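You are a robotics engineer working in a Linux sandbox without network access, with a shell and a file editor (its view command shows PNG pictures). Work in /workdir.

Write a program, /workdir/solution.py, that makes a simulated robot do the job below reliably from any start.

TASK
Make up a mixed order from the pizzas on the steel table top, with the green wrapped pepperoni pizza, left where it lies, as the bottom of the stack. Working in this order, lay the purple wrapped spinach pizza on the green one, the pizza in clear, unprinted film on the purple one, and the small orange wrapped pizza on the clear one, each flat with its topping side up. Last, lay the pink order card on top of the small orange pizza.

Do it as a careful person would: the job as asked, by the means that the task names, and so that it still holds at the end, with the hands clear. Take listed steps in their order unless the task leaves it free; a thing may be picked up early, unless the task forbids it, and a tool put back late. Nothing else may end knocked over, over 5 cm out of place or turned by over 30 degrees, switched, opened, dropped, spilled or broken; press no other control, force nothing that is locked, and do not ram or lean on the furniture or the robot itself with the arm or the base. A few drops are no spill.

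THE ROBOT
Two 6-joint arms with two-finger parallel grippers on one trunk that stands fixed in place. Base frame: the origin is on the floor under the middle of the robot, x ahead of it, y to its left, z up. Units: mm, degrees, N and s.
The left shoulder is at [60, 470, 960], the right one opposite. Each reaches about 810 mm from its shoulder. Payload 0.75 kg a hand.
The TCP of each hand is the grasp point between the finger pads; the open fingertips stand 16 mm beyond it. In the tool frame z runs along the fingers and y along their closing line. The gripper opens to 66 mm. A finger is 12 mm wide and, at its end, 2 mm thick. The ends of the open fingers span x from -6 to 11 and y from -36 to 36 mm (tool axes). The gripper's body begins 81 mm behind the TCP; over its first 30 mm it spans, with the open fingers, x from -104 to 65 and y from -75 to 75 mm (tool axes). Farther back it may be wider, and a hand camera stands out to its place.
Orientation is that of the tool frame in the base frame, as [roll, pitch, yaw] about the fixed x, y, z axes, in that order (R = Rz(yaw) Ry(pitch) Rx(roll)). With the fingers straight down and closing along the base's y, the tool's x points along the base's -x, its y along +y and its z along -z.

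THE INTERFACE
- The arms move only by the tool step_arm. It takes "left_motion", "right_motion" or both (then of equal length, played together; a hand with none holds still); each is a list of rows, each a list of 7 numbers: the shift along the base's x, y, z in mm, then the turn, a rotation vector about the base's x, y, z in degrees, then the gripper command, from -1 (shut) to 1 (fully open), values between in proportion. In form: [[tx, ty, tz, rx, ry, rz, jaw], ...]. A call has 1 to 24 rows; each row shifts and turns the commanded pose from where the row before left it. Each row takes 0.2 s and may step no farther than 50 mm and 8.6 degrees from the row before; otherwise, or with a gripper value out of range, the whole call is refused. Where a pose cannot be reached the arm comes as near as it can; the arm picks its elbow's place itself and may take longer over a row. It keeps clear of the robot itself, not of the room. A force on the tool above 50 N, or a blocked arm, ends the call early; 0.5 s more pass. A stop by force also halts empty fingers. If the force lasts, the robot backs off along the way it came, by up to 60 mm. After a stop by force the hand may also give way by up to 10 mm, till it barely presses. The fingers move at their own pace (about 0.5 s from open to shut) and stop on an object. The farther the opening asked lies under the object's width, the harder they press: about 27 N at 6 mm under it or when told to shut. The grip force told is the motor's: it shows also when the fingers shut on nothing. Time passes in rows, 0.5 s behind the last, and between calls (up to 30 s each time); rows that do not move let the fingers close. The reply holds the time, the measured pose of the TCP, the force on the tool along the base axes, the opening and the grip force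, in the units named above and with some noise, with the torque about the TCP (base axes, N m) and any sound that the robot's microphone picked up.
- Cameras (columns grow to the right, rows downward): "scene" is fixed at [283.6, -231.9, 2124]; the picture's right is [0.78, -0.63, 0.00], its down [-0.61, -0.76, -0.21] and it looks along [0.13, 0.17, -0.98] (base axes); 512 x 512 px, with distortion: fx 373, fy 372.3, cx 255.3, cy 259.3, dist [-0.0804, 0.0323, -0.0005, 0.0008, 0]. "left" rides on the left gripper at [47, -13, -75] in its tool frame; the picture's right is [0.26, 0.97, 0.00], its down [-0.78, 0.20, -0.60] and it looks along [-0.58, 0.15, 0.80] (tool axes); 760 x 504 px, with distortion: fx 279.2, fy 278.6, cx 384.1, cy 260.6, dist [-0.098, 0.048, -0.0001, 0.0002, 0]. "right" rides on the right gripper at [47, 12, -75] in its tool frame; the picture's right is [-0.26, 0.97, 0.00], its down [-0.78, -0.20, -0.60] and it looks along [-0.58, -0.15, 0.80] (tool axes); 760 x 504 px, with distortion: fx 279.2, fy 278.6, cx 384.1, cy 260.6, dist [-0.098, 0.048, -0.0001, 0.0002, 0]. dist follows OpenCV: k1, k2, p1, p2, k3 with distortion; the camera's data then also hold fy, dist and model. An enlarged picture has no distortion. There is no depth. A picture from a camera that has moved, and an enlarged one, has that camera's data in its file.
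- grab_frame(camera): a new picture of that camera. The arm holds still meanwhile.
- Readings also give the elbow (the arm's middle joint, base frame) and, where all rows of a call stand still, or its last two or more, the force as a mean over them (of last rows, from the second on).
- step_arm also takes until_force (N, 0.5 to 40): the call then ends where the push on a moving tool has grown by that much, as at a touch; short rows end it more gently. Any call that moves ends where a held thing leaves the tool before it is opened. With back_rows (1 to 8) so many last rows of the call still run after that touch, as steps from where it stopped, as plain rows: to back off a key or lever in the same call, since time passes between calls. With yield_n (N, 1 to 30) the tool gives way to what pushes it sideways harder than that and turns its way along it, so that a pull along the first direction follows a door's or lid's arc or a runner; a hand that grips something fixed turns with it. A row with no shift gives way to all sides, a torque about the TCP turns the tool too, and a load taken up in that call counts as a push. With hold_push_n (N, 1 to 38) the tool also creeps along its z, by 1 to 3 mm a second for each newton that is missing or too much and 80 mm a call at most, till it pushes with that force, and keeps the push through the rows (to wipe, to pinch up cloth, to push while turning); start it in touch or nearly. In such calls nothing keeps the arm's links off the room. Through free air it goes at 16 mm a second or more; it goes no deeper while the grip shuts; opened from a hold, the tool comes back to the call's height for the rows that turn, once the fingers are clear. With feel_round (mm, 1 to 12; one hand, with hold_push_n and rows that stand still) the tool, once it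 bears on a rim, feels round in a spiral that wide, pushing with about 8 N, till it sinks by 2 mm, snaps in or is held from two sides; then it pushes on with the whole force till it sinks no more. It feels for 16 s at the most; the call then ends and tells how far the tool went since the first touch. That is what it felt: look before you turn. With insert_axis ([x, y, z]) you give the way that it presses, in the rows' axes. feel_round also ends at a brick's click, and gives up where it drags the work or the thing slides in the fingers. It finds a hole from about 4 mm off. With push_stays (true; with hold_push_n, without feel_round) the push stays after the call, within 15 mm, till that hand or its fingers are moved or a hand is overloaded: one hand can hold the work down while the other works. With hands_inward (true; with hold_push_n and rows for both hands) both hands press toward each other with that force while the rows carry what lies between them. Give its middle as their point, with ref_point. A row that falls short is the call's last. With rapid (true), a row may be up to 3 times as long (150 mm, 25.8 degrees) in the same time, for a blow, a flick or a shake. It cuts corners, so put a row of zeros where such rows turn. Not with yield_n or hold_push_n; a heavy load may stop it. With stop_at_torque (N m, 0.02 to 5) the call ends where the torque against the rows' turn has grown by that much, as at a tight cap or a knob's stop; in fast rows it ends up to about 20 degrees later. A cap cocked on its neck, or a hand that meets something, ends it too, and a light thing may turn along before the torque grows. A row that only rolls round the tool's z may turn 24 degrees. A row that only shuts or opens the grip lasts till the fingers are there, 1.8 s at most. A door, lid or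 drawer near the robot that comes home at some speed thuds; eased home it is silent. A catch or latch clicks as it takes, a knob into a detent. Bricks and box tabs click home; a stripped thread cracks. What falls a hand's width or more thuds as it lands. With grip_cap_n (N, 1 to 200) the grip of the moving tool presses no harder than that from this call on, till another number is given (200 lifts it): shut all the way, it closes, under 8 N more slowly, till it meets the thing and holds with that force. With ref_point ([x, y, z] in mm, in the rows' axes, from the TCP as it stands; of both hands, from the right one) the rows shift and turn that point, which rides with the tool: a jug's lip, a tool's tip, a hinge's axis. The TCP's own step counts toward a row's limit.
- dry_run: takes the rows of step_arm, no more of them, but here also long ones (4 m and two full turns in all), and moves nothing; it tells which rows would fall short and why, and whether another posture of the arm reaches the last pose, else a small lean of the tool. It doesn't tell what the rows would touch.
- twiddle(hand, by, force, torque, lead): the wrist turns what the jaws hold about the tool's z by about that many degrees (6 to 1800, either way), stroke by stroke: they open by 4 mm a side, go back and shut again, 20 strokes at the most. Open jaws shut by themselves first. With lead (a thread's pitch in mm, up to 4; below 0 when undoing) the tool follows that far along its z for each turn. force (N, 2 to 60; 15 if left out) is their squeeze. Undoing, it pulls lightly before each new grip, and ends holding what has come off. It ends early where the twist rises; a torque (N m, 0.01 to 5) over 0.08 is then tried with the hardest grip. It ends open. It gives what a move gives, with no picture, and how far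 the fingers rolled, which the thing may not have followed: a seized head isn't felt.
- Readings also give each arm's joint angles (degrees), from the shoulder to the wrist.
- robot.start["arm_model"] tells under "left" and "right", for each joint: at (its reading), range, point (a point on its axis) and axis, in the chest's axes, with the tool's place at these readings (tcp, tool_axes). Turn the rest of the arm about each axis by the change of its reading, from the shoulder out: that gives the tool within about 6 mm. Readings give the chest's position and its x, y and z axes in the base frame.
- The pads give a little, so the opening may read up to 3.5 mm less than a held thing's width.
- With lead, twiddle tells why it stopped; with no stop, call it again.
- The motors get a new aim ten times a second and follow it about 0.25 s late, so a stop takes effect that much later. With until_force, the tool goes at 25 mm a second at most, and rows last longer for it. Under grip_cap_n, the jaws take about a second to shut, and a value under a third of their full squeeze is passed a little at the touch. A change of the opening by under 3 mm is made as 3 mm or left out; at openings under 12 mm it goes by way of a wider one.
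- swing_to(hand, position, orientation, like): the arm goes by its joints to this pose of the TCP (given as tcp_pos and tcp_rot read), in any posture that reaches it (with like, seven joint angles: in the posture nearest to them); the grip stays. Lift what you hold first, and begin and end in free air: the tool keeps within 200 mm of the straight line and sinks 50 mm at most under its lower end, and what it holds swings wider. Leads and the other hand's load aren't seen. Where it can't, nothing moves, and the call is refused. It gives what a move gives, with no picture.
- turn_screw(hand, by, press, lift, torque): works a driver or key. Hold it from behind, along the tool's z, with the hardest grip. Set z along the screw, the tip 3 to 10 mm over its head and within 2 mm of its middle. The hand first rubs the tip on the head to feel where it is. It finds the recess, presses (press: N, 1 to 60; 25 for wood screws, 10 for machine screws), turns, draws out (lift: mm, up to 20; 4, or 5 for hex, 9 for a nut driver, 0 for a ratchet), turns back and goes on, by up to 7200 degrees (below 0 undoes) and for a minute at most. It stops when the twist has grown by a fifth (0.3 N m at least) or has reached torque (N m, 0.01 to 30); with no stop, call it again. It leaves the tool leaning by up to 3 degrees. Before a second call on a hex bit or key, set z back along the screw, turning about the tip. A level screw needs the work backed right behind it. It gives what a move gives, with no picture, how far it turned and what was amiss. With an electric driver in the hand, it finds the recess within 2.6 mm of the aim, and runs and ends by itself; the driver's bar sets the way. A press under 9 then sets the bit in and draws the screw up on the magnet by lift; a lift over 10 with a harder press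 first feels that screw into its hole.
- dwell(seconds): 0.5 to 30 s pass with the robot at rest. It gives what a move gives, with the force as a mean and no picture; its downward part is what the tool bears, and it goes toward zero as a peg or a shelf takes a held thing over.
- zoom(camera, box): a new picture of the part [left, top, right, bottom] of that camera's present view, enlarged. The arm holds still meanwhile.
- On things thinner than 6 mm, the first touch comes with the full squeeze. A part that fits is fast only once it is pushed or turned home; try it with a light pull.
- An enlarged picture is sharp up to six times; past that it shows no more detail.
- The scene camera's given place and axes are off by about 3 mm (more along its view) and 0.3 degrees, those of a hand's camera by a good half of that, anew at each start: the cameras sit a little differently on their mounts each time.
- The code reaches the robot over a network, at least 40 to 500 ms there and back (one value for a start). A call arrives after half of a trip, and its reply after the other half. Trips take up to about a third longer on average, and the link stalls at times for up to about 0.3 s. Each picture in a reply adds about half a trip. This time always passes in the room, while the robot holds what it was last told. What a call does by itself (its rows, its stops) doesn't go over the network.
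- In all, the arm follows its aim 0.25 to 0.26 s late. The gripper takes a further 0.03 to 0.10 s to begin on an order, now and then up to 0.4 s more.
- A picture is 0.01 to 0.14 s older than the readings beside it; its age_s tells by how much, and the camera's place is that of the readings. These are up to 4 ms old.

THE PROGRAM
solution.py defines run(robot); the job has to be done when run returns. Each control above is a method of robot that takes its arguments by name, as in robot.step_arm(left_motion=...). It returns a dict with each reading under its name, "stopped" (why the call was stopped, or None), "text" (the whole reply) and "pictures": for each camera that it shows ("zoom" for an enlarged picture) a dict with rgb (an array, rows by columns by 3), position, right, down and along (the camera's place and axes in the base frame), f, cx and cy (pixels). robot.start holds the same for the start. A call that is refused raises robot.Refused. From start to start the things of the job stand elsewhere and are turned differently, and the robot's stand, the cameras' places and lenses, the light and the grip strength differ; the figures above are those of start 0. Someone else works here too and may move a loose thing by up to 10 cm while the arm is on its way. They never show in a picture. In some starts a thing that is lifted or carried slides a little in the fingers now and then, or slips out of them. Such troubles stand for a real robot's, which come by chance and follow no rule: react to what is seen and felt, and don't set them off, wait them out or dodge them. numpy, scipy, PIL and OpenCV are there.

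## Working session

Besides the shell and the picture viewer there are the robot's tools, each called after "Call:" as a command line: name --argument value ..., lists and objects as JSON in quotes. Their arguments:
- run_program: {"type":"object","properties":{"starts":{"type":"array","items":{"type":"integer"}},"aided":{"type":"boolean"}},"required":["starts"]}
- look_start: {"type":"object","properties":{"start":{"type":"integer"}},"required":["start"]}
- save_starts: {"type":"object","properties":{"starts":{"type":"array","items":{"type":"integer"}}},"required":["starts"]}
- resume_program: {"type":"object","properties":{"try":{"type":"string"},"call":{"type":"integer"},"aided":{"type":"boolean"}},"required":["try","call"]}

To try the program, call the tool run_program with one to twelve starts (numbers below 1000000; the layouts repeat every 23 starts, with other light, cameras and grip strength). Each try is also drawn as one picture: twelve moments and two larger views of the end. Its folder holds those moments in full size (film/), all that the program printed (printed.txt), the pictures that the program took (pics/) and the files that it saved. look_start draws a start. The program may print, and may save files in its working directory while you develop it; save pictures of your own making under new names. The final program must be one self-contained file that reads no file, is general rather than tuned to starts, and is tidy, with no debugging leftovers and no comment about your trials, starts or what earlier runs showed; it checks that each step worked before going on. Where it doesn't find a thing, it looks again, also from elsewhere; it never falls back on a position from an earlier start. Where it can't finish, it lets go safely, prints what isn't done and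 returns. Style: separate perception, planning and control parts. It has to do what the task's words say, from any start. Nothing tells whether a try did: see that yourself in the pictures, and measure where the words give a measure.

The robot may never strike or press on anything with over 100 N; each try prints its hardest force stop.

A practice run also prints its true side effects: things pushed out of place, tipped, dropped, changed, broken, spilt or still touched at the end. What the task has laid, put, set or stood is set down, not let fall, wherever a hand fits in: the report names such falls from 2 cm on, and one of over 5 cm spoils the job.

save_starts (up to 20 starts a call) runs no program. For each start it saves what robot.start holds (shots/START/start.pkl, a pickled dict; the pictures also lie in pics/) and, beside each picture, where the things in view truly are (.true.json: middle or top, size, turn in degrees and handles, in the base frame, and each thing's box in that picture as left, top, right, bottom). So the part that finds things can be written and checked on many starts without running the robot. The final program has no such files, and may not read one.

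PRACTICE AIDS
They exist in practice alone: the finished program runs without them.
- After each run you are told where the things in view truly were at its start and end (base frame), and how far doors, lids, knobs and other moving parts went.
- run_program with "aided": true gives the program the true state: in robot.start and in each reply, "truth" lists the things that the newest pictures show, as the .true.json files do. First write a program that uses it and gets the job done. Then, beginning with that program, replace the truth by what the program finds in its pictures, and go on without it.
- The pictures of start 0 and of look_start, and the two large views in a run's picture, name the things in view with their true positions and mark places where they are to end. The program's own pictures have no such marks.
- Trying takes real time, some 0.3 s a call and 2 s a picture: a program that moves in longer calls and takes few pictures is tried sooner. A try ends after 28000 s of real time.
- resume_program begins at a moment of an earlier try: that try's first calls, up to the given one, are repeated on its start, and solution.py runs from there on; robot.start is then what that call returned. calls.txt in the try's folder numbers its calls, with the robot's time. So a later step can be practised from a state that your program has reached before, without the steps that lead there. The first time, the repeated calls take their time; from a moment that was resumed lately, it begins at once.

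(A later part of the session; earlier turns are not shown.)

```bash
cd /workdir && ls && wc -l src/* && cat src/a_head.py src/b_geom.py src/c_perc.py
```

```text
__pycache__
base.py
build.sh
dev.py
devhooks.py
e1.py
e2.py
e3.py
fr.py
fr2.py
fr3.py
fr4.py
loc1.py
m1.py
m2.py
m3.py
m4.py
match_dev.py
mont.py
mont2.py
p1.py
p2.py
pics
runs
shots
show.py
solution.py
src
start0
t1.py
util.py
   27 src/a_head.py
  154 src/b_geom.py
  292 src/c_perc.py
   77 src/d_calib.py
  270 src/e_plan.py
  145 src/f_ctrl.py
  384 src/g_job.py
 1349 total
"""Stack three pizzas on the green one and lay the order card on top.

Each pizza is clamped at the part of its rim that overhangs the table, laid on the stack with
the lower finger just clear of it, and pushed to the middle.  The card is taken by its faces at
the table's edge.  Units are mm and degrees, in the base frame.

Parts: geometry and arm model, perception, calibration, planning, control, the job.
"""
from dataclasses import dataclass, replace

import cv2
import numpy as np
from scipy import ndimage, signal
from scipy.optimize import least_squares
from scipy.spatial.transform import Rotation

HANDS = ("left", "right")
SIDE = {"left": 1.0, "right": -1.0}
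UP = np.array([0.0, 0.0, 1.0])
TIP = 16.0                  # the fingertips stand this far beyond the TCP
FULL_OPENING = 66.0


class Trouble(Exception):
    """A step did not work; the message says what was seen or felt."""


# ------------------------------------------------------------------ geometry and arm model

def turn(rotvec):
    """Rotation matrix of a rotation vector."""
    return cv2.Rodrigues(np.radians(np.asarray(rotvec, float)))[0]


def turn_between(rot_from, rot_to):
    """Rotation vector, about the base axes, from one orientation to another."""
    return Rotation.from_matrix(rot_to @ rot_from.T).as_rotvec(degrees=True)


def heading(yaw):
    """Level unit vector."""
    return np.array([np.cos(np.radians(yaw)), np.sin(np.radians(yaw)), 0.0])


def yaw_of(vector):
    return float(np.degrees(np.arctan2(vector[1], vector[0])))


def level_distance(a, b):
    return float(np.hypot(a[0] - b[0], a[1] - b[1]))


def at_height(point, z):
    return np.array([point[0], point[1], z], float)


@dataclass
class Picture:
    """An image with the camera that took it; the columns of `axes` are right, down, along."""
    rgb: np.ndarray
    position: np.ndarray
    axes: np.ndarray
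    matrix: np.ndarray
    dist: np.ndarray

    @classmethod
    def of(cls, data):
        axes = np.stack([data["right"], data["down"], data["along"]], axis=1)
        matrix = np.array([[data["f"], 0, data["cx"]], [0, data.get("fy", data["f"]), data["cy"]],
                           [0, 0, 1.0]])
        return cls(np.asarray(data["rgb"]), np.array(data["position"], float),
                   Rotation.from_matrix(axes).as_matrix(), matrix,
                   np.array(data.get("dist", np.zeros(5)), float))

    def moved(self, change):
        """The same picture with its camera shifted by change[:3] and turned by change[3:]."""
        return replace(self, position=self.position + change[:3], axes=turn(change[3:]) @ self.axes)

    def project(self, points):
        local = (points - self.position) @ self.axes
        depth = np.maximum(local[..., 2], 1.0)
        x, y = local[..., 0] / depth, local[..., 1] / depth
        k1, k2, p1, p2, k3 = self.dist
        r2 = np.minimum(x * x + y * y, 9.0)
        gain = 1 + r2 * (k1 + r2 * (k2 + r2 * k3))
        u = x * gain + 2 * p1 * x * y + p2 * (r2 + 2 * x * x)
        v = y * gain + 2 * p2 * x * y + p1 * (r2 + 2 * y * y)
        return np.stack([u, v], axis=-1) * self.matrix.diagonal()[:2] + self.matrix[:2, 2]

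    def rays(self, pixels):
        """Viewing directions of pixels, in the camera's axes."""
        flat = cv2.undistortPointsIter(np.asarray(pixels, float).reshape(-1, 1, 2), self.matrix,
                                       self.dist, None, None, (cv2.TERM_CRITERIA_COUNT, 30, 0))
        return np.c_[flat[:, 0], np.ones(len(flat))]

    def cast(self, rays, z):
        """Where rays, given in the camera's axes, meet the level plane at height z."""
        along = rays @ self.axes.T
        return self.position + along * ((z - self.position[2]) / along[..., 2])[..., None]

    def slide(self, point, z):
        """The point at height z that is seen in the same place as `point`."""
        return self.cast((point - self.position) @ self.axes, z)

    def sample(self, points):
        """Colours at a 2-D array of points, and which of the points are in view."""
        pixels = self.project(points).astype(np.float32)
        colours = cv2.remap(self.rgb.astype(np.float32), pixels[..., 0], pixels[..., 1],
                            cv2.INTER_LINEAR, borderMode=cv2.BORDER_REPLICATE)
        return colours, np.all((pixels >= 0) & (pixels <= np.array(self.rgb.shape[1::-1]) - 1), axis=-1)


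class TopView:
    """A picture redrawn on a level plane as seen from above; rows run along x, columns along y."""

    def __init__(self, picture, centre, reach, scale):
        half = np.round(np.broadcast_to(reach, 2) / scale).astype(int)
        self.scale = scale
        self.corner = np.asarray(centre, float) - np.r_[half * scale, 0]
        self.points = self.point(np.moveaxis(np.indices(2 * half + 1), 0, -1))
        self.rgb, self.valid = picture.sample(self.points)

    def point(self, cells):
        cells = np.asarray(cells, float)
        return self.corner + np.concatenate([cells * self.scale, cells[..., :1] * 0], axis=-1)

    def distance_from(self, point):
        return np.hypot(self.points[..., 0] - point[0], self.points[..., 1] - point[1])


class Chain:
    """Kinematics of one arm over its six moving joints."""
    MOVING = [0, 1, 3, 4, 5, 6]

    def __init__(self, start, hand):
        model, chest = start["arm_model"][hand], np.array(start["chest position"])
        self.rest = np.array(model["at"])[self.MOVING]
        self.limits = np.array(model["range"])[self.MOVING]
        self.pivots = np.array(model["point"])[self.MOVING] + chest
        axes = np.array(model["axis"])[self.MOVING]
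        self.axes = axes / np.linalg.norm(axes, axis=1, keepdims=True)
        self.tcp = np.array(model["tcp"]) + chest
        self.tool = Rotation.from_matrix(np.array(model["tool_axes"]).T).as_matrix()
        self.shoulder = self.pivots[1]

    def frames(self, joints):
        """Pivots and axes of the joints, and the tool's position and orientation."""
        rot, shift, pivots, axes = np.eye(3), np.zeros(3), [], []
        for pivot, axis, angle in zip(self.pivots, self.axes, joints - self.rest):
            pivots.append(rot @ pivot + shift)
            axes.append(rot @ axis)
            rot = rot @ turn(axis * angle)
            shift = pivots[-1] - rot @ pivot
        return np.array(pivots), np.array(axes), rot @ self.tcp + shift, rot @ self.tool

    def forward(self, joints):
        return self.frames(joints)[2:]

    def inverse(self, position, rot, near):
        """Joint angles for a pose, in the posture of `near`; None if there are none."""
        joints = np.array(near, float)
        for _ in range(40):
            pivots, axes, tcp, tool = self.frames(joints)
            miss = np.r_[position - tcp, turn_between(tool, rot)]
            if np.abs(miss).max() < 0.01:
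                return joints
            jacobian = np.r_[np.radians(np.cross(axes, tcp - pivots)).T, axes.T]
            step = np.linalg.lstsq(jacobian, miss, rcond=1e-4)[0]
            joints += step * min(1.0, 20 / max(np.abs(step).max(), 1e-9))
        return None

    def leverage(self, joints, beyond=0.0):
        """Gravity's lever (m) on each joint: for the arm itself, and for a load beyond the TCP."""
        pivots, axes, tcp, tool = self.frames(joints)
        lever = np.cross(-UP, axes) / 1000
        own = 0.4 * lever @ (tcp - pivots[4])
        own[1] += lever[1] @ (pivots[2] + pivots[4] - 2 * pivots[1])
        own[2] += lever[2] @ (pivots[4] - pivots[2])
        return own, np.sum(lever * (tcp + tool[:, 2] * beyond - pivots), axis=1)


# ------------------------------------------------------------------ perception

@dataclass(frozen=True)
class Kind:
    """What a sort of pizza looks like; `thickness` and `circle` are shares of its radius."""
    name: str
    radii: tuple        # the least and the greatest radius to look for
    thickness: float
    circle: float       # where its top turns darker outward: the label's ring, or the crust
    hue: float = None   # of the label's ring against the label's ground; None without a label


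GREEN = Kind("green pizza", (122, 162), 0.147, 0.756, -165)
PURPLE = Kind("purple pizza", (122, 162), 0.147, 0.756, -90)
CLEAR = Kind("clear-wrapped pizza", (119, 158), 0.115, 0.946)
ORANGE = Kind("orange pizza", (104, 140), 0.170, 0.746, 55)
STACK_ORDER = (GREEN, PURPLE, CLEAR, ORANGE)
CARD_SIZE = np.array([127.0, 76.0])
CARD_THICKNESS = 2.0
SPOKES = np.array([heading(angle) for angle in range(0, 360, 2)])


@dataclass
class Pizza:
    kind: Kind
    top: np.ndarray     # the middle of its upper face
    radius: float

    @property
    def thickness(self):
        return self.kind.thickness * self.radius

    @property
    def middle(self):
        return self.top - UP * self.thickness / 2


@dataclass
class Card:
    corners: np.ndarray

    @property
    def middle(self):
        return self.corners.mean(axis=0)


@dataclass
class Table:
    point: np.ndarray   # on the near edge of its top
    inward: np.ndarray

    @property
    def z(self):
        return self.point[2]

    @property
    def along(self):
        return np.cross(UP, self.inward)

    def depth(self, points):
        """How far points lie inside the near edge."""
        return (points - self.point) @ self.inward


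def tint(rgb):
    """Redness and yellowness of colours, whatever their brightness."""
    red, green, blue = np.moveaxis(rgb, -1, 0)
    return np.stack([red - green, (red + green) / 2 - blue], axis=-1) / (rgb.mean(axis=-1, keepdims=True) + 10)


def slopes(view, blur, floor):
    """Which way a view gets brighter, as vectors that reach length one at clear edges."""
    grey = view.rgb.mean(axis=2)
    slope = np.dstack([ndimage.gaussian_filter(grey, blur, order=order) for order in ((1, 0), (0, 1))])
    return slope * (view.valid / (np.linalg.norm(slope, axis=2) + floor))[..., None]


def circle_candidates(view, radii, count):
    """Centres and radii of the best circles at which a view turns darker outward."""
    slope = slopes(view, 0.8, 3.0)
    half = int(max(radii) / view.scale) + 2
    offsets = np.moveaxis(np.indices((2 * half + 1,) * 2), 0, -1) - half
    distance = np.maximum(np.linalg.norm(offsets, axis=2), 1)
    scores = []
    for radius in radii:
        ring = np.clip(1 - np.abs(distance - radius / view.scale), 0, 1)
        kernel = offsets * (ring / ring.sum() / distance)[..., None]
        scores.append(signal.fftconvolve(slope, kernel, mode="same", axes=(0, 1)).sum(axis=2))
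    best, which = np.max(scores, axis=0), np.argmax(scores, axis=0)
    cells = np.argwhere((best == ndimage.maximum_filter(best, 7)) & (best > 0.2))
    cells = sorted(map(tuple, cells), key=lambda cell: -best[cell])[:count]
    return [(view.point(cell), radii[which[cell]]) for cell in cells]


def trace_circle(picture, centre, radius):
    """Refine a circle along spokes; returns its centre, its radius and the share of it that shows."""
    for window in (5.0, 3.0):
        steps = radius + np.arange(-window - 2, window + 2, 0.25)
        grey = picture.sample(centre + SPOKES[:, None] * steps[:, None])[0].mean(axis=2)
        fall = -ndimage.gaussian_filter1d(grey, 3, axis=1, order=1)[:, 8:-8] * 4
        clear = fall.max(axis=1) > 2
        if clear.sum() < 20:
            return centre, radius, 0.0
        rim = (centre + SPOKES * steps[8:-8][fall.argmax(axis=1), None])[clear, :2]
        fit = least_squares(lambda c: np.linalg.norm(rim - c[:2], axis=1) - c[2],
                            np.r_[centre[:2], radius], loss="cauchy", f_scale=0.7)
        centre, radius = at_height(fit.x, centre[2]), fit.x[2]
    return centre, radius, np.sum(np.abs(fit.fun) < 1.8) / len(SPOKES)


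def chequered(picture, centre, radius):
    """How clearly a label's two rows of squares run round outside a circle, from 0 to about 1."""
    rows = picture.sample(centre + SPOKES[:, None] * radius * np.array([[1.075], [1.165]]))[0].mean(axis=2)
    wave = rows[:, 0] - rows[:, 1]
    wave = np.tanh((wave - ndimage.gaussian_filter1d(wave, 4, mode="wrap")) / 8)
    return 2 * np.abs(np.fft.rfft(wave))[22:36].max() / len(wave)


def looks_like(picture, pizza):
    """Whether the pattern and the colours inside a circle are those of the pizza's kind."""
    def band(inner, outer):
        shares = np.linspace(inner, outer, 8)[:, None]
        return tint(picture.sample(pizza.top + SPOKES[:, None] * shares * pizza.radius)[0])

    def labelled(circle):
        DBG.append(round(float(chequered(picture, pizza.top, pizza.radius * circle)),2))  #DEV
        return chequered(picture, pizza.top, pizza.radius * circle) > 0.55

    if pizza.kind.hue is None:
        yellow = np.median(band(0.2, 0.9)[..., 1]) - np.percentile(band(1.1, 1.4)[..., 1], 30)
        return yellow > 0.03 and not labelled(GREEN.circle) and not labelled(pizza.kind.circle)
    contrast = band(0.765, 0.89).mean(axis=(0, 1)) - band(0.71, 0.735).mean(axis=(0, 1))
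    return (contrast @ heading(pizza.kind.hue)[:2] > max(0.025, 0.8 * np.linalg.norm(contrast))
            and labelled(pizza.kind.circle))


def find_pizza(picture, kind, near, reach, radius=None):
    """The pizza of a kind whose top lies level, within `reach` of `near` and at its height."""
    radii = np.arange(*kind.radii, 3.0) if radius is None else radius * np.array([0.97, 0.985, 1, 1.015, 1.03])
    view = TopView(picture, near, np.add(reach, radii[-1]), 2.5)
    best, best_share = None, 0.45
    for centre, size in circle_candidates(view, radii * kind.circle, 12):
        centre, size, share = trace_circle(picture, centre, size)
        pizza = Pizza(kind, centre, size / kind.circle)
        if share > best_share and looks_like(picture, pizza):
            best, best_share = pizza, share
    DBG.append(('share', round(float(best_share),2)))  #DEV
    return best


def edge_contrast(picture, table, spots, gap):
    """How much brighter it is just inside a line than just outside, at spots on it."""
    colours, valid = picture.sample(spots[:, None] + table.inward * np.array([[gap], [-gap]]))
    grey = colours.mean(axis=2) + 10
    return np.log(grey[:, 0] / grey[:, 1]) * valid.all(axis=1)


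def bare_spots(table, pizzas, step):
    """Spots of a line, along the row of pizzas, that none of them covers."""
    ends = [(pizza.top - table.point) @ table.along for pizza in pizzas]
    spots = table.point + table.along * np.arange(min(ends) - 200, max(ends) + 60, step)[:, None]
    for pizza in pizzas:
        spots = spots[np.linalg.norm((spots - pizza.top)[:, :2], axis=1) > pizza.radius + 12]
    return spots


def find_table(picture, pizzas, z):
    """The table's near edge: going outward, the first long line at which bright turns dark."""
    row = at_height(np.mean([pizza.top for pizza in pizzas], axis=0), z)

    def contrast(line):
        return np.clip(edge_contrast(picture, line, bare_spots(line, pizzas, 5), 4), -0.8, 0.8)

    lines = [[Table(row - heading(yaw) * back, heading(yaw)) for back in np.arange(20, 230, 2.0)]
             for yaw in np.arange(-14, 14.1, 0.4)]
    parallels = max(lines, key=lambda parallels: max(contrast(line).sum() for line in parallels))
    scores = [contrast(line).mean() for line in parallels]
    found = signal.find_peaks(scores, height=max(0.08, 0.45 * max(scores)), distance=10)[0]
    DBG.append([(int(i*2+20),round(float(scores[i]),2)) for i in signal.find_peaks(scores,height=.05,distance=10)[0]])  #DEV
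    return parallels[found[0]] if len(found) else None


def trace_table(pictures, table, pizzas):
    """Refine the table's edge in enlarged pictures."""
    spots, shifts, found = bare_spots(table, pizzas, 2), np.arange(-7, 7.1, 0.25), []
    for picture in pictures:
        contrast = np.array([edge_contrast(picture, table, spots + table.inward * shift, 0.8)
                             * picture.sample((spots + table.inward * shift)[None])[0][0].mean(axis=1)
                             for shift in shifts])
        clear = contrast.max(axis=0) > 12
        found += zip((spots[clear] - table.point) @ table.along, shifts[contrast.argmax(axis=0)][clear])
    if len(found) < 20:
        return table
    along, across = np.transpose(found)
    shift, skew = least_squares(lambda x: x[0] + x[1] * along - across, [0, 0], loss="cauchy").x
    inward = table.inward - table.along * skew
    return Table(table.point + table.inward * shift, inward / np.linalg.norm(inward))


def find_card(picture, near, reach, shown=0.85):
    """The pink card within `reach` of `near`, if at least the share `shown` of it is in sight."""
    view = TopView(picture, near, np.add(reach, 80), 1.0 if np.max(reach) < 250 else 2.5)
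    rgb = cv2.GaussianBlur(view.rgb, (0, 0), 1.0)
    rgb = rgb / np.median((picture.rgb + 1.0) / (picture.rgb.mean(axis=2, keepdims=True) + 1), axis=(0, 1))
    red, green, blue = np.moveaxis(rgb, -1, 0)
    pink = np.minimum(red - green, 2 * (blue - green) + 0.5 * (red - green)) * view.valid
    patches, count = ndimage.label(ndimage.binary_opening((pink > 0.13 * red + 5) & (green > 0.42 * red),
                                                          iterations=2))
    best, best_fill = None, 0.0
    for label in 1 + np.flatnonzero(np.bincount(patches.ravel())[1:] * view.scale ** 2 > 2000):
        patch = patches == label
        patch = ndimage.binary_dilation(patch, iterations=3) & (pink > np.median(pink[patch]) / 2)
        cells = np.argwhere(ndimage.binary_fill_holes(patch)).astype(np.float32)
        box = cv2.minAreaRect(cells)
        size = np.sort(box[1])[::-1] * view.scale / CARD_SIZE
        fill = len(cells) / (box[1][0] * box[1][1] + 1)
        DBG.append(('card', size.round(2), round(fill,2), np.median(rgb[patch],axis=0).round()))  #DEV
        if size.max() < 1.2 and size.prod() * fill > shown and fill > best_fill:
            best, best_fill = Card(view.point(cv2.boxPoints(box))), fill
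    return best


def detail(view, fine):
    """Band-passed brightness and colour differences, with the local contrast evened out."""
    red, green, blue = np.moveaxis(view.rgb, -1, 0)
    planes = np.dstack([(red + green + blue) / 6, red - green, (red + green) / 2 - blue])
    planes = cv2.GaussianBlur(planes, (0, 0), fine) - cv2.GaussianBlur(planes, (0, 0), 4 * fine)
    energy = cv2.GaussianBlur(np.sum(planes ** 2, axis=2), (0, 0), 4 * fine)
    return (planes * (view.valid / np.sqrt(energy + 4))[..., None]).astype(np.float32)


def peak(score):
    """The highest value of a map, and its place to a fraction of a cell (None on the border)."""
    row, col = np.unravel_index(np.argmax(score), score.shape)
    if not (0 < row < score.shape[0] - 1 and 0 < col < score.shape[1] - 1):
        return float(score[row, col]), None
    lines = np.array([score[row - 1:row + 2, col], score[row, col - 1:col + 2]], float)
    bend = np.minimum(lines[:, 0] - 2 * lines[:, 1] + lines[:, 2], -1e-9)
    return float(score[row, col]), np.array([row, col]) + (lines[:, 0] - lines[:, 2]) / (2 * bend)


def match_patches(overhead, close, top, radius, scale, search):
    """Points of a pizza's top as the overhead picture has them, and their pixels in the close one."""
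    half, search = 12, int(search / scale)
    reach = radius + (half + search + 1) * scale
    known, seen = TopView(overhead, top, reach, scale), TopView(close, top, reach, scale)
    known_detail, seen_detail = detail(known, 1.2), detail(seen, 1.2)
    usable = (known.distance_from(top) < 0.86 * radius) & known.valid & seen.valid
    stride, pairs = int(radius / 8 / scale), []
    for row, col in np.argwhere(usable[::stride, ::stride]) * stride:
        wide = half + search
        likeness, place = peak(cv2.matchTemplate(
            seen_detail[row - wide:row + wide + 1, col - wide:col + wide + 1],
            known_detail[row - half:row + half + 1, col - half:col + half + 1], cv2.TM_CCOEFF_NORMED))
        if place is not None and likeness > 0.4:
            pairs.append([(row, col), place + (row - search, col - search)])
    pairs = np.reshape(pairs, (-1, 2, 2))
    return known.point(pairs[:, 0]), close.project(seen.point(pairs[:, 1]))


def match_top(overhead, close, top, radius):
    """Match a pizza's top between two pictures, though the close one's camera is only roughly known.

    Returns the points as the overhead picture has them and their pixels in the close picture,
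    or None.
    """
    known = TopView(overhead, top, radius, 3.0)
    pattern = detail(known, 1.2) * (known.distance_from(top) < radius)[..., None]
    guesses = []
    for tilt_x in (-5, -2.5, 0, 2.5, 5):
        for tilt_y in (-5, -2.5, 0, 2.5, 5):
            for rise in (-30, -20, -10, 0, 10, 20, 30):
                guess = close.moved(np.array([0, 0, rise, tilt_x, tilt_y, 0]))
                seen = TopView(guess, top, radius + 60, 3.0)
                likeness, place = peak(cv2.matchTemplate(detail(seen, 1.2), pattern, cv2.TM_CCORR))
                if place is not None:
                    guesses.append((likeness, guess.moved(np.r_[known.corner - seen.point(place), 0, 0, 0])))
    for _, camera in sorted(guesses, key=lambda guess: -guess[0])[:4]:
        for scale, search in ((2.0, 12), (1.5, 8), (1.0, 4), (0.8, 3)):
            points, pixels = match_patches(overhead, camera, top, radius, scale, search)
            if len(points) < 20:
                break
            fit = least_squares(lambda change: (camera.moved(change).project(points) - pixels).ravel(),
                                np.zeros(6), loss="cauchy", f_scale=scale ** 2 / 2)
            camera = camera.moved(fit.x)
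        else:
            good = np.linalg.norm(camera.project(points) - pixels, axis=1) < 1.0
            if good.sum() >= 40:
                return points[good], pixels[good]
    return None
```

```bash
cd /workdir && cat src/d_calib.py src/e_plan.py
```

```text
# ------------------------------------------------------------------ calibration

WORKTOP_HEIGHT = 900.0      # of a usual work table; only the first guess for the calibration


@dataclass
class Sighting:
    """Points on a pizza's top as the scene camera and a hand's camera saw them at one time."""
    hand: str
    joints: np.ndarray
    overhead: Picture
    rays: np.ndarray
    close: Picture      # with its camera given in the tool's frame
    pixels: np.ndarray
    height: float       # of the points above the table


class Calibration:
    """The table's height and the errors of the cameras' mounts and of the joints' readings.

    `values` holds the table's height, the scene camera's shift and turn, and for each hand the
    offsets of its joints and its camera's shift and turn.
    """
    SPREAD = np.r_[40, 3.5, 3.5, 7, [0.3] * 3,
                   np.tile([1.2, 1.2, 1.2, 3, 2, 3, 3, 2, 3.5, 0.2, 0.2, 0.2], 2)]

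    def __init__(self, chains):
        self.chains = chains
        self.values = np.zeros(len(self.SPREAD))
        self.sightings = []

    @property
    def table_z(self):
        return WORKTOP_HEIGHT + self.values[0]

    def _of(self, hand):
        return self.values[7:].reshape(2, -1)[HANDS.index(hand)]

    def offsets(self, hand):
        return self._of(hand)[:6]

    def scene(self, picture):
        """A picture of the scene camera, with that camera where it truly is."""
        return picture.moved(self.values[1:7])

    def hand_view(self, hand, joints, picture):
        """A picture with its camera in the tool's frame, put into the base frame by the joints' readings."""
        position, rot = self.chains[hand].forward(joints + self.offsets(hand))
        picture = picture.moved(self._of(hand)[6:])
        return replace(picture, position=position + rot @ picture.position, axes=rot @ picture.axes)

    def _misses(self, seen):
        points = self.scene(seen.overhead).cast(seen.rays, self.table_z + seen.height)
        return (self.hand_view(seen.hand, seen.joints, seen.close).project(points) - seen.pixels).ravel()

    def _fit(self, sightings):
        """Fit all values; returns the worst sighting's error in pixels."""
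        def residuals(values):
            self.values = values
            return np.concatenate([self._misses(seen) * np.sqrt(10 / len(seen.pixels)) for seen in sightings]
                                  + [values / self.SPREAD])

        self.values = least_squares(residuals, 0 * self.values, x_scale=self.SPREAD, max_nfev=15).x
        return max(np.sqrt(np.mean(self._misses(seen) ** 2)) for seen in sightings)

    def add(self, sighting):
        """Take in a sighting; if they don't all agree then, leave out the one that fits least."""
        self.sightings.append(sighting)
        if self._fit(self.sightings) > 2.5 and len(self.sightings) > 1:
            self.sightings = min(([seen for seen in self.sightings if seen is not odd]
                                  for odd in self.sightings), key=self._fit)
            self._fit(self.sightings)

    def count(self, hand):
        return sum(seen.hand == hand for seen in self.sightings)


# ------------------------------------------------------------------ planning

GRIP_SHARE = 0.35           # how far the fingers should reach over a pizza's rim, of its radius
PINCH_DEPTH = 16.0          # how far they should reach over the card's edge
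CARD_OPENING = 24.0         # lets the card tip down between the fingers
EDGE_GAP = 3.0              # between the lower fingertip and the table or the stack
SAFE_HEIGHT = 200.0         # of the TCP over the table, for swings and long moves


@dataclass
class Pose:
    """A pose of the hand, given by the point between its fingertips."""
    tip: np.ndarray
    rot: np.ndarray

    @classmethod
    def of_tcp(cls, position, rot):
        return cls(position + rot[:, 2] * TIP, rot)

    @property
    def tcp(self):
        return self.tip - self.ahead * TIP

    @property
    def ahead(self):
        return self.rot[:, 2]

    def shifted(self, shift):
        return Pose(self.tip + shift, self.rot)

    def at_height(self, z):
        return Pose(at_height(self.tip, z), self.rot)


def hand_rot(hand, yaw, pitch=0.0, roll=0.0):
    """Fingers pointing toward `yaw` and down by `pitch`.

    At roll 0 one finger is above the other, with the camera on the inner side; at roll 90 they
    are side by side, with the camera below.
    """
    flat = np.array([[0, 0, 1.0], [0, 1.0, 0], [-1.0, 0, 0]])
    return turn(UP * yaw) @ turn([0, pitch, 0]) @ turn([SIDE[hand] * (roll - 90), 0, 0]) @ flat


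def hand_outline(opening):
    """Points on the outside of the fingers and the gripper's body, from between the fingertips."""
    fingers = [(x, side * (opening / 2 + thick), -back)
               for back, thick, wide in ((0, 3, 5), (20, 11, 9), (40, 20, 13), (65, 38, 18), (97, 42, 25))
               for x in (-wide, wide) for side in (-1, 1)]
    body = [(x, side * y, -back) for back in (97, 130) for side in (-1, 1)
            for x, y in ((-104, 25), (-70, 25), (-35, 60), (35, 60), (65, 35))]
    return np.array(fingers + body, float)


@dataclass
class World:
    """What has been seen of the table and of the pizzas that lie on it."""
    table: Table
    pizzas: dict

    def clearance(self, pose, opening, handled=None):
        """The least gap between a hand and the table or any pizza but the handled kind."""
        points = pose.tip + hand_outline(opening) @ pose.rot.T
        gaps = [np.maximum(-self.table.depth(points), points[:, 2] - self.table.z)]
        for pizza in self.pizzas.values():
            if pizza.kind is not handled:
                beside = np.linalg.norm((points - pizza.top)[:, :2], axis=1) - pizza.radius
                gaps.append(np.maximum(beside, points[:, 2] - pizza.top[2]))
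        return float(np.min(gaps))


class Reach:
    """Which ways one arm can go.  Joint angles are true ones here, not readings."""

    def __init__(self, hand, calibration):
        self.hand, self.chain, self.calibration = hand, calibration.chains[hand], calibration

    def pose(self, joints):
        return Pose.of_tcp(*self.chain.forward(joints))

    def bearing(self, point):
        return yaw_of(point - self.chain.shoulder)

    def allows(self, joints):
        """Inside the joints' ranges, with neither the elbow nor the wrist stretched straight."""
        read = joints - self.calibration.offsets(self.hand)
        inside = np.all((read > self.chain.limits[:, 0] + 3) & (read < self.chain.limits[:, 1] - 3))
        return inside and read[2] > 28 and abs(read[4]) > 12

    def postures(self, pose):
        joints = self.chain.inverse(pose.tcp, pose.rot,
                                    [-SIDE[self.hand] * self.bearing(pose.tcp - 200 * pose.ahead),
                                     10, 120, 0, -50, 90])
        if joints is None:
            return []
        both = (np.array([joints, joints * [1, 1, 1, 1, -1, 1] + [0, 0, 0, 180, 0, 180]]) + 180) % 360 - 180
        return sorted(filter(self.allows, both), key=lambda posture: abs(posture[3]))

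    def path(self, joints, poses, step=25.0):
        """Joint angles, row by row, for straight moves through poses; None if the arm can't."""
        rows = []
        for goal in poses:
            start = self.pose(joints)
            shift, twist = goal.tip - start.tip, turn_between(start.rot, goal.rot)
            count = int(np.ceil(max(np.linalg.norm(shift), 5 * np.linalg.norm(twist), 0.1) / step))
            for share in np.arange(1, count + 1) / count:
                pose = Pose(start.tip + shift * share, turn(twist * share) @ start.rot)
                last, joints = joints, self.chain.inverse(pose.tcp, pose.rot, joints)
                if joints is None or not self.allows(joints) or np.abs(joints - last).max() > 25:
                    return None
                rows.append(joints)
        return rows

    def route(self, joints, poses, world):
        """A way to the first pose from which the others can be gone through; None if there is none.

        It is given as the poses to pass, the posture to swing to then (or None), and more poses.
        """
        here, goal, safe = self.pose(joints), poses[0], world.table.z + SAFE_HEIGHT
        rise, above = here.at_height(max(safe, here.tip[2])), goal.at_height(max(safe, goal.tip[2]))
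        margin = min([40] + [world.clearance(end, FULL_OPENING) - 2 for end in (here, goal)])
        direct = self.path(joints, [goal])
        if (direct and self.path(direct[-1], poses)
                and all(world.clearance(self.pose(row), FULL_OPENING) > margin for row in direct)):
            return [goal], None, []
        if self.path(joints, [rise, above] + poses):
            return [rise, above, goal], None, []
        for posture in self.postures(above):
            if self.path(posture, poses):
                return [rise], posture, [goal]
        return None


@dataclass
class Move:
    """Poses for one hand; it goes to the first through free air."""
    hand: str
    poses: list
    depth: float = 0.0      # of a grip


def rest_move(reach, table):
    tip = at_height(reach.chain.shoulder + [300, SIDE[reach.hand] * 60, 0], table.z + SAFE_HEIGHT)
    return Move(reach.hand, [Pose(tip, hand_rot(reach.hand, reach.bearing(tip)))])


def view_moves(reach, point, side, pitch, roll):
    """Ways to look at a point with the hand's camera, the nearest to the wished one first."""
    hand, outward = reach.hand, SIDE[reach.hand]
    for distance in (250, 215):
        for more_pitch in (0, -12, 12):
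            for more_side in (0, 10, -10, 20, -20):
                yaw = reach.bearing(point) + outward * (side + more_side)
                slope = np.radians(38 + max(pitch + more_pitch, 0) / 3)
                sight = heading(yaw + outward * 15 * np.cos(np.radians(roll))) * np.cos(slope) - UP * np.sin(slope)
                yield Move(hand, [Pose.of_tcp(point - sight * distance,
                                              hand_rot(hand, yaw, pitch + more_pitch, roll))])


def card_extent(card, direction):
    """How far the card reaches from its middle in a direction."""
    sides = (card.corners[[1, 3]] - card.corners[0]) / 2
    return float(1 / np.max(np.abs(sides @ direction) / np.sum(sides ** 2, axis=1)))


def grip_moves(hand, world, middle, extent, depth, handled=None):
    """Ways to slip the fingers over what overhangs the table: a stand-off and the grip itself.

    `extent` gives the thing's reach from its middle in a direction.
    """
    table = world.table
    for skew in (0, 8, -8, 16, -16, 25, -25, 35, -35):
        yaw = yaw_of(table.inward) - SIDE[hand] * skew
        ahead = heading(yaw)
        rim = middle - ahead * extent(ahead)
        room = (-table.depth(rim) - EDGE_GAP - 5 * abs(ahead @ table.along)) / (ahead @ table.inward)
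        grip = Pose(rim + ahead * min(room, depth), hand_rot(hand, yaw))
        for stand_off in (40, 25, 12):
            ready = Pose(rim - ahead * stand_off, grip.rot)
            if room > 3 and all(world.clearance(pose, FULL_OPENING, handled) > 2 for pose in (ready, grip)):
                yield Move(hand, [ready, grip], min(room, depth))


def lay_moves(hand, world, start, pizza, base):
    """Ways to carry a held pizza low over the table and onto `base`, those nearest its middle first.

    The pizza ends as far in as it can while the lower finger has room to open.
    """
    table, lever = world.table, at_height(pizza.middle - start.tip, 0)
    lift = base.top[2] + pizza.thickness / 2 + 22
    options = []
    for skew in np.arange(-40, 41, 5.0):
        yaw = yaw_of(table.inward) + skew
        rot, held = hand_rot(hand, yaw, -0.5), turn(UP * (yaw - yaw_of(start.ahead))) @ lever
        down = Pose(base.top - held / np.linalg.norm(held) * base.radius + UP * (pizza.thickness / 2 + 1), rot)
        while world.clearance(down, FULL_OPENING, pizza.kind) < EDGE_GAP + 2:
            blocked = World(table, {}).clearance(down, FULL_OPENING) < EDGE_GAP + 2
            down = down.shifted(-table.inward if blocked else -heading(yaw))
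        off_middle = level_distance(down.tip + held, base.top)
        if off_middle < base.radius - 15 and table.depth((down.tip + held + base.top) / 2) > 12:
            options.append((off_middle + 0.3 * abs(skew + SIDE[hand] * 20), down))
    for _, down in sorted(options, key=lambda option: option[0]):
        gap = level_distance(pizza.top, base.top) - pizza.radius - base.radius - 45
        beside = start.shifted(table.along * np.sign((base.top - pizza.top) @ table.along) * max(gap, 0))
        yield Move(hand, [beside, beside.at_height(lift), down.at_height(lift), down])


def push_moves(reaches, world, pizza, target):
    """Ways to push a pizza's middle to `target` with shut fingers: before, after, and drawn back."""
    way = heading(yaw_of(target - pizza.top))
    begin = pizza.middle - way * (pizza.radius + 18)
    end = at_height(target, begin[2]) - way * pizza.radius
    for reach in reaches:
        for pitch, roll in ((10, 0), (0, 0), (20, 0), (50, 90), (35, 90), (70, 90)):
            for skew in (0, 12, -12, 25, -25, 45, -45):
                rot = hand_rot(reach.hand, yaw_of(way) + skew, pitch, roll)
                poses = [Pose(begin, rot), Pose(end, rot), Pose(begin, rot)]
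                if all(world.clearance(pose, 0, pizza.kind) > 2 for pose in poses):
                    yield Move(reach.hand, poses)


def drag_moves(reaches, world, spots, shift, handled=None):
    """Ways to press the fingertips on one of the spots and draw it along: above, on, moved, off."""
    for pitch in (75, 60, 48, 38):
        for reach in reaches:
            for spot in spots:
                rot = hand_rot(reach.hand, reach.bearing(spot), pitch, 90)
                on = Pose(spot + UP * 6 * np.cos(np.radians(pitch)), rot)
                poses = [on.shifted(UP * 25), on, on.shifted(shift), on.shifted(shift + UP * 30)]
                if all(world.clearance(pose, 14, handled) > 0 for pose in poses):
                    yield Move(reach.hand, poses)


def way_to_edge(world, middle, radius, depth, handled=None):
    """The shift that brings a thing's middle to `depth` inside the edge, clear of the pizzas."""
    table = world.table
    others = [pizza for pizza in world.pizzas.values() if pizza.kind is not handled]

    def cost(shift):
        overlap = sum(max(0, radius + other.radius + 10 * share - level_distance(middle + shift * share, other.top))
                      for other in others for share in np.linspace(0.2, 1, 5))
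        return 10 * overlap + np.linalg.norm(shift)

    return min((table.inward * (depth - table.depth(middle)) + table.along * aside
                for aside in range(-250, 251, 5)), key=cost)


def card_moves(reach, world, start, card, base):
    """Ways to carry the held card over `base` and dip its far edge onto it.

    The last three poses are for the opened hand: the lower finger lets the near edge down,
    draws out from under it, and rises.
    """
    held = (card.corners - start.tip) @ start.rot * [1, 0, 1]
    high = base.top[2] + 70
    inside = start.shifted(world.table.inward * 30 + UP * 15)
    for short in (0, 20, 40, 60):
        for skew in (25, 35, 16, 45):
            yaw = reach.bearing(base.top) + SIDE[reach.hand] * skew
            level, dipped, steep = (hand_rot(reach.hand, yaw, pitch) for pitch in (0, 27, 42))
            flat_tip = base.top - heading(yaw) * short - level @ held.mean(axis=0)
            far = held[np.argmax(held[:, 2])]
            dip = Pose(flat_tip + (level - dipped) @ far + UP * 3, dipped)
            opened = steep[:, 1] * np.sign(steep[2, 1]) * (CARD_OPENING / 2 + 3)
            down = Pose(flat_tip + opened + UP * 3, steep)
            out = down.shifted(-heading(yaw) * (18 - held[:, 2].min()))
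            yield Move(reach.hand, [inside, inside.at_height(high), Pose(at_height(dip.tip, high), level),
                                    dip.at_height(high), dip, down, out, out.shifted(UP * 40)])
```

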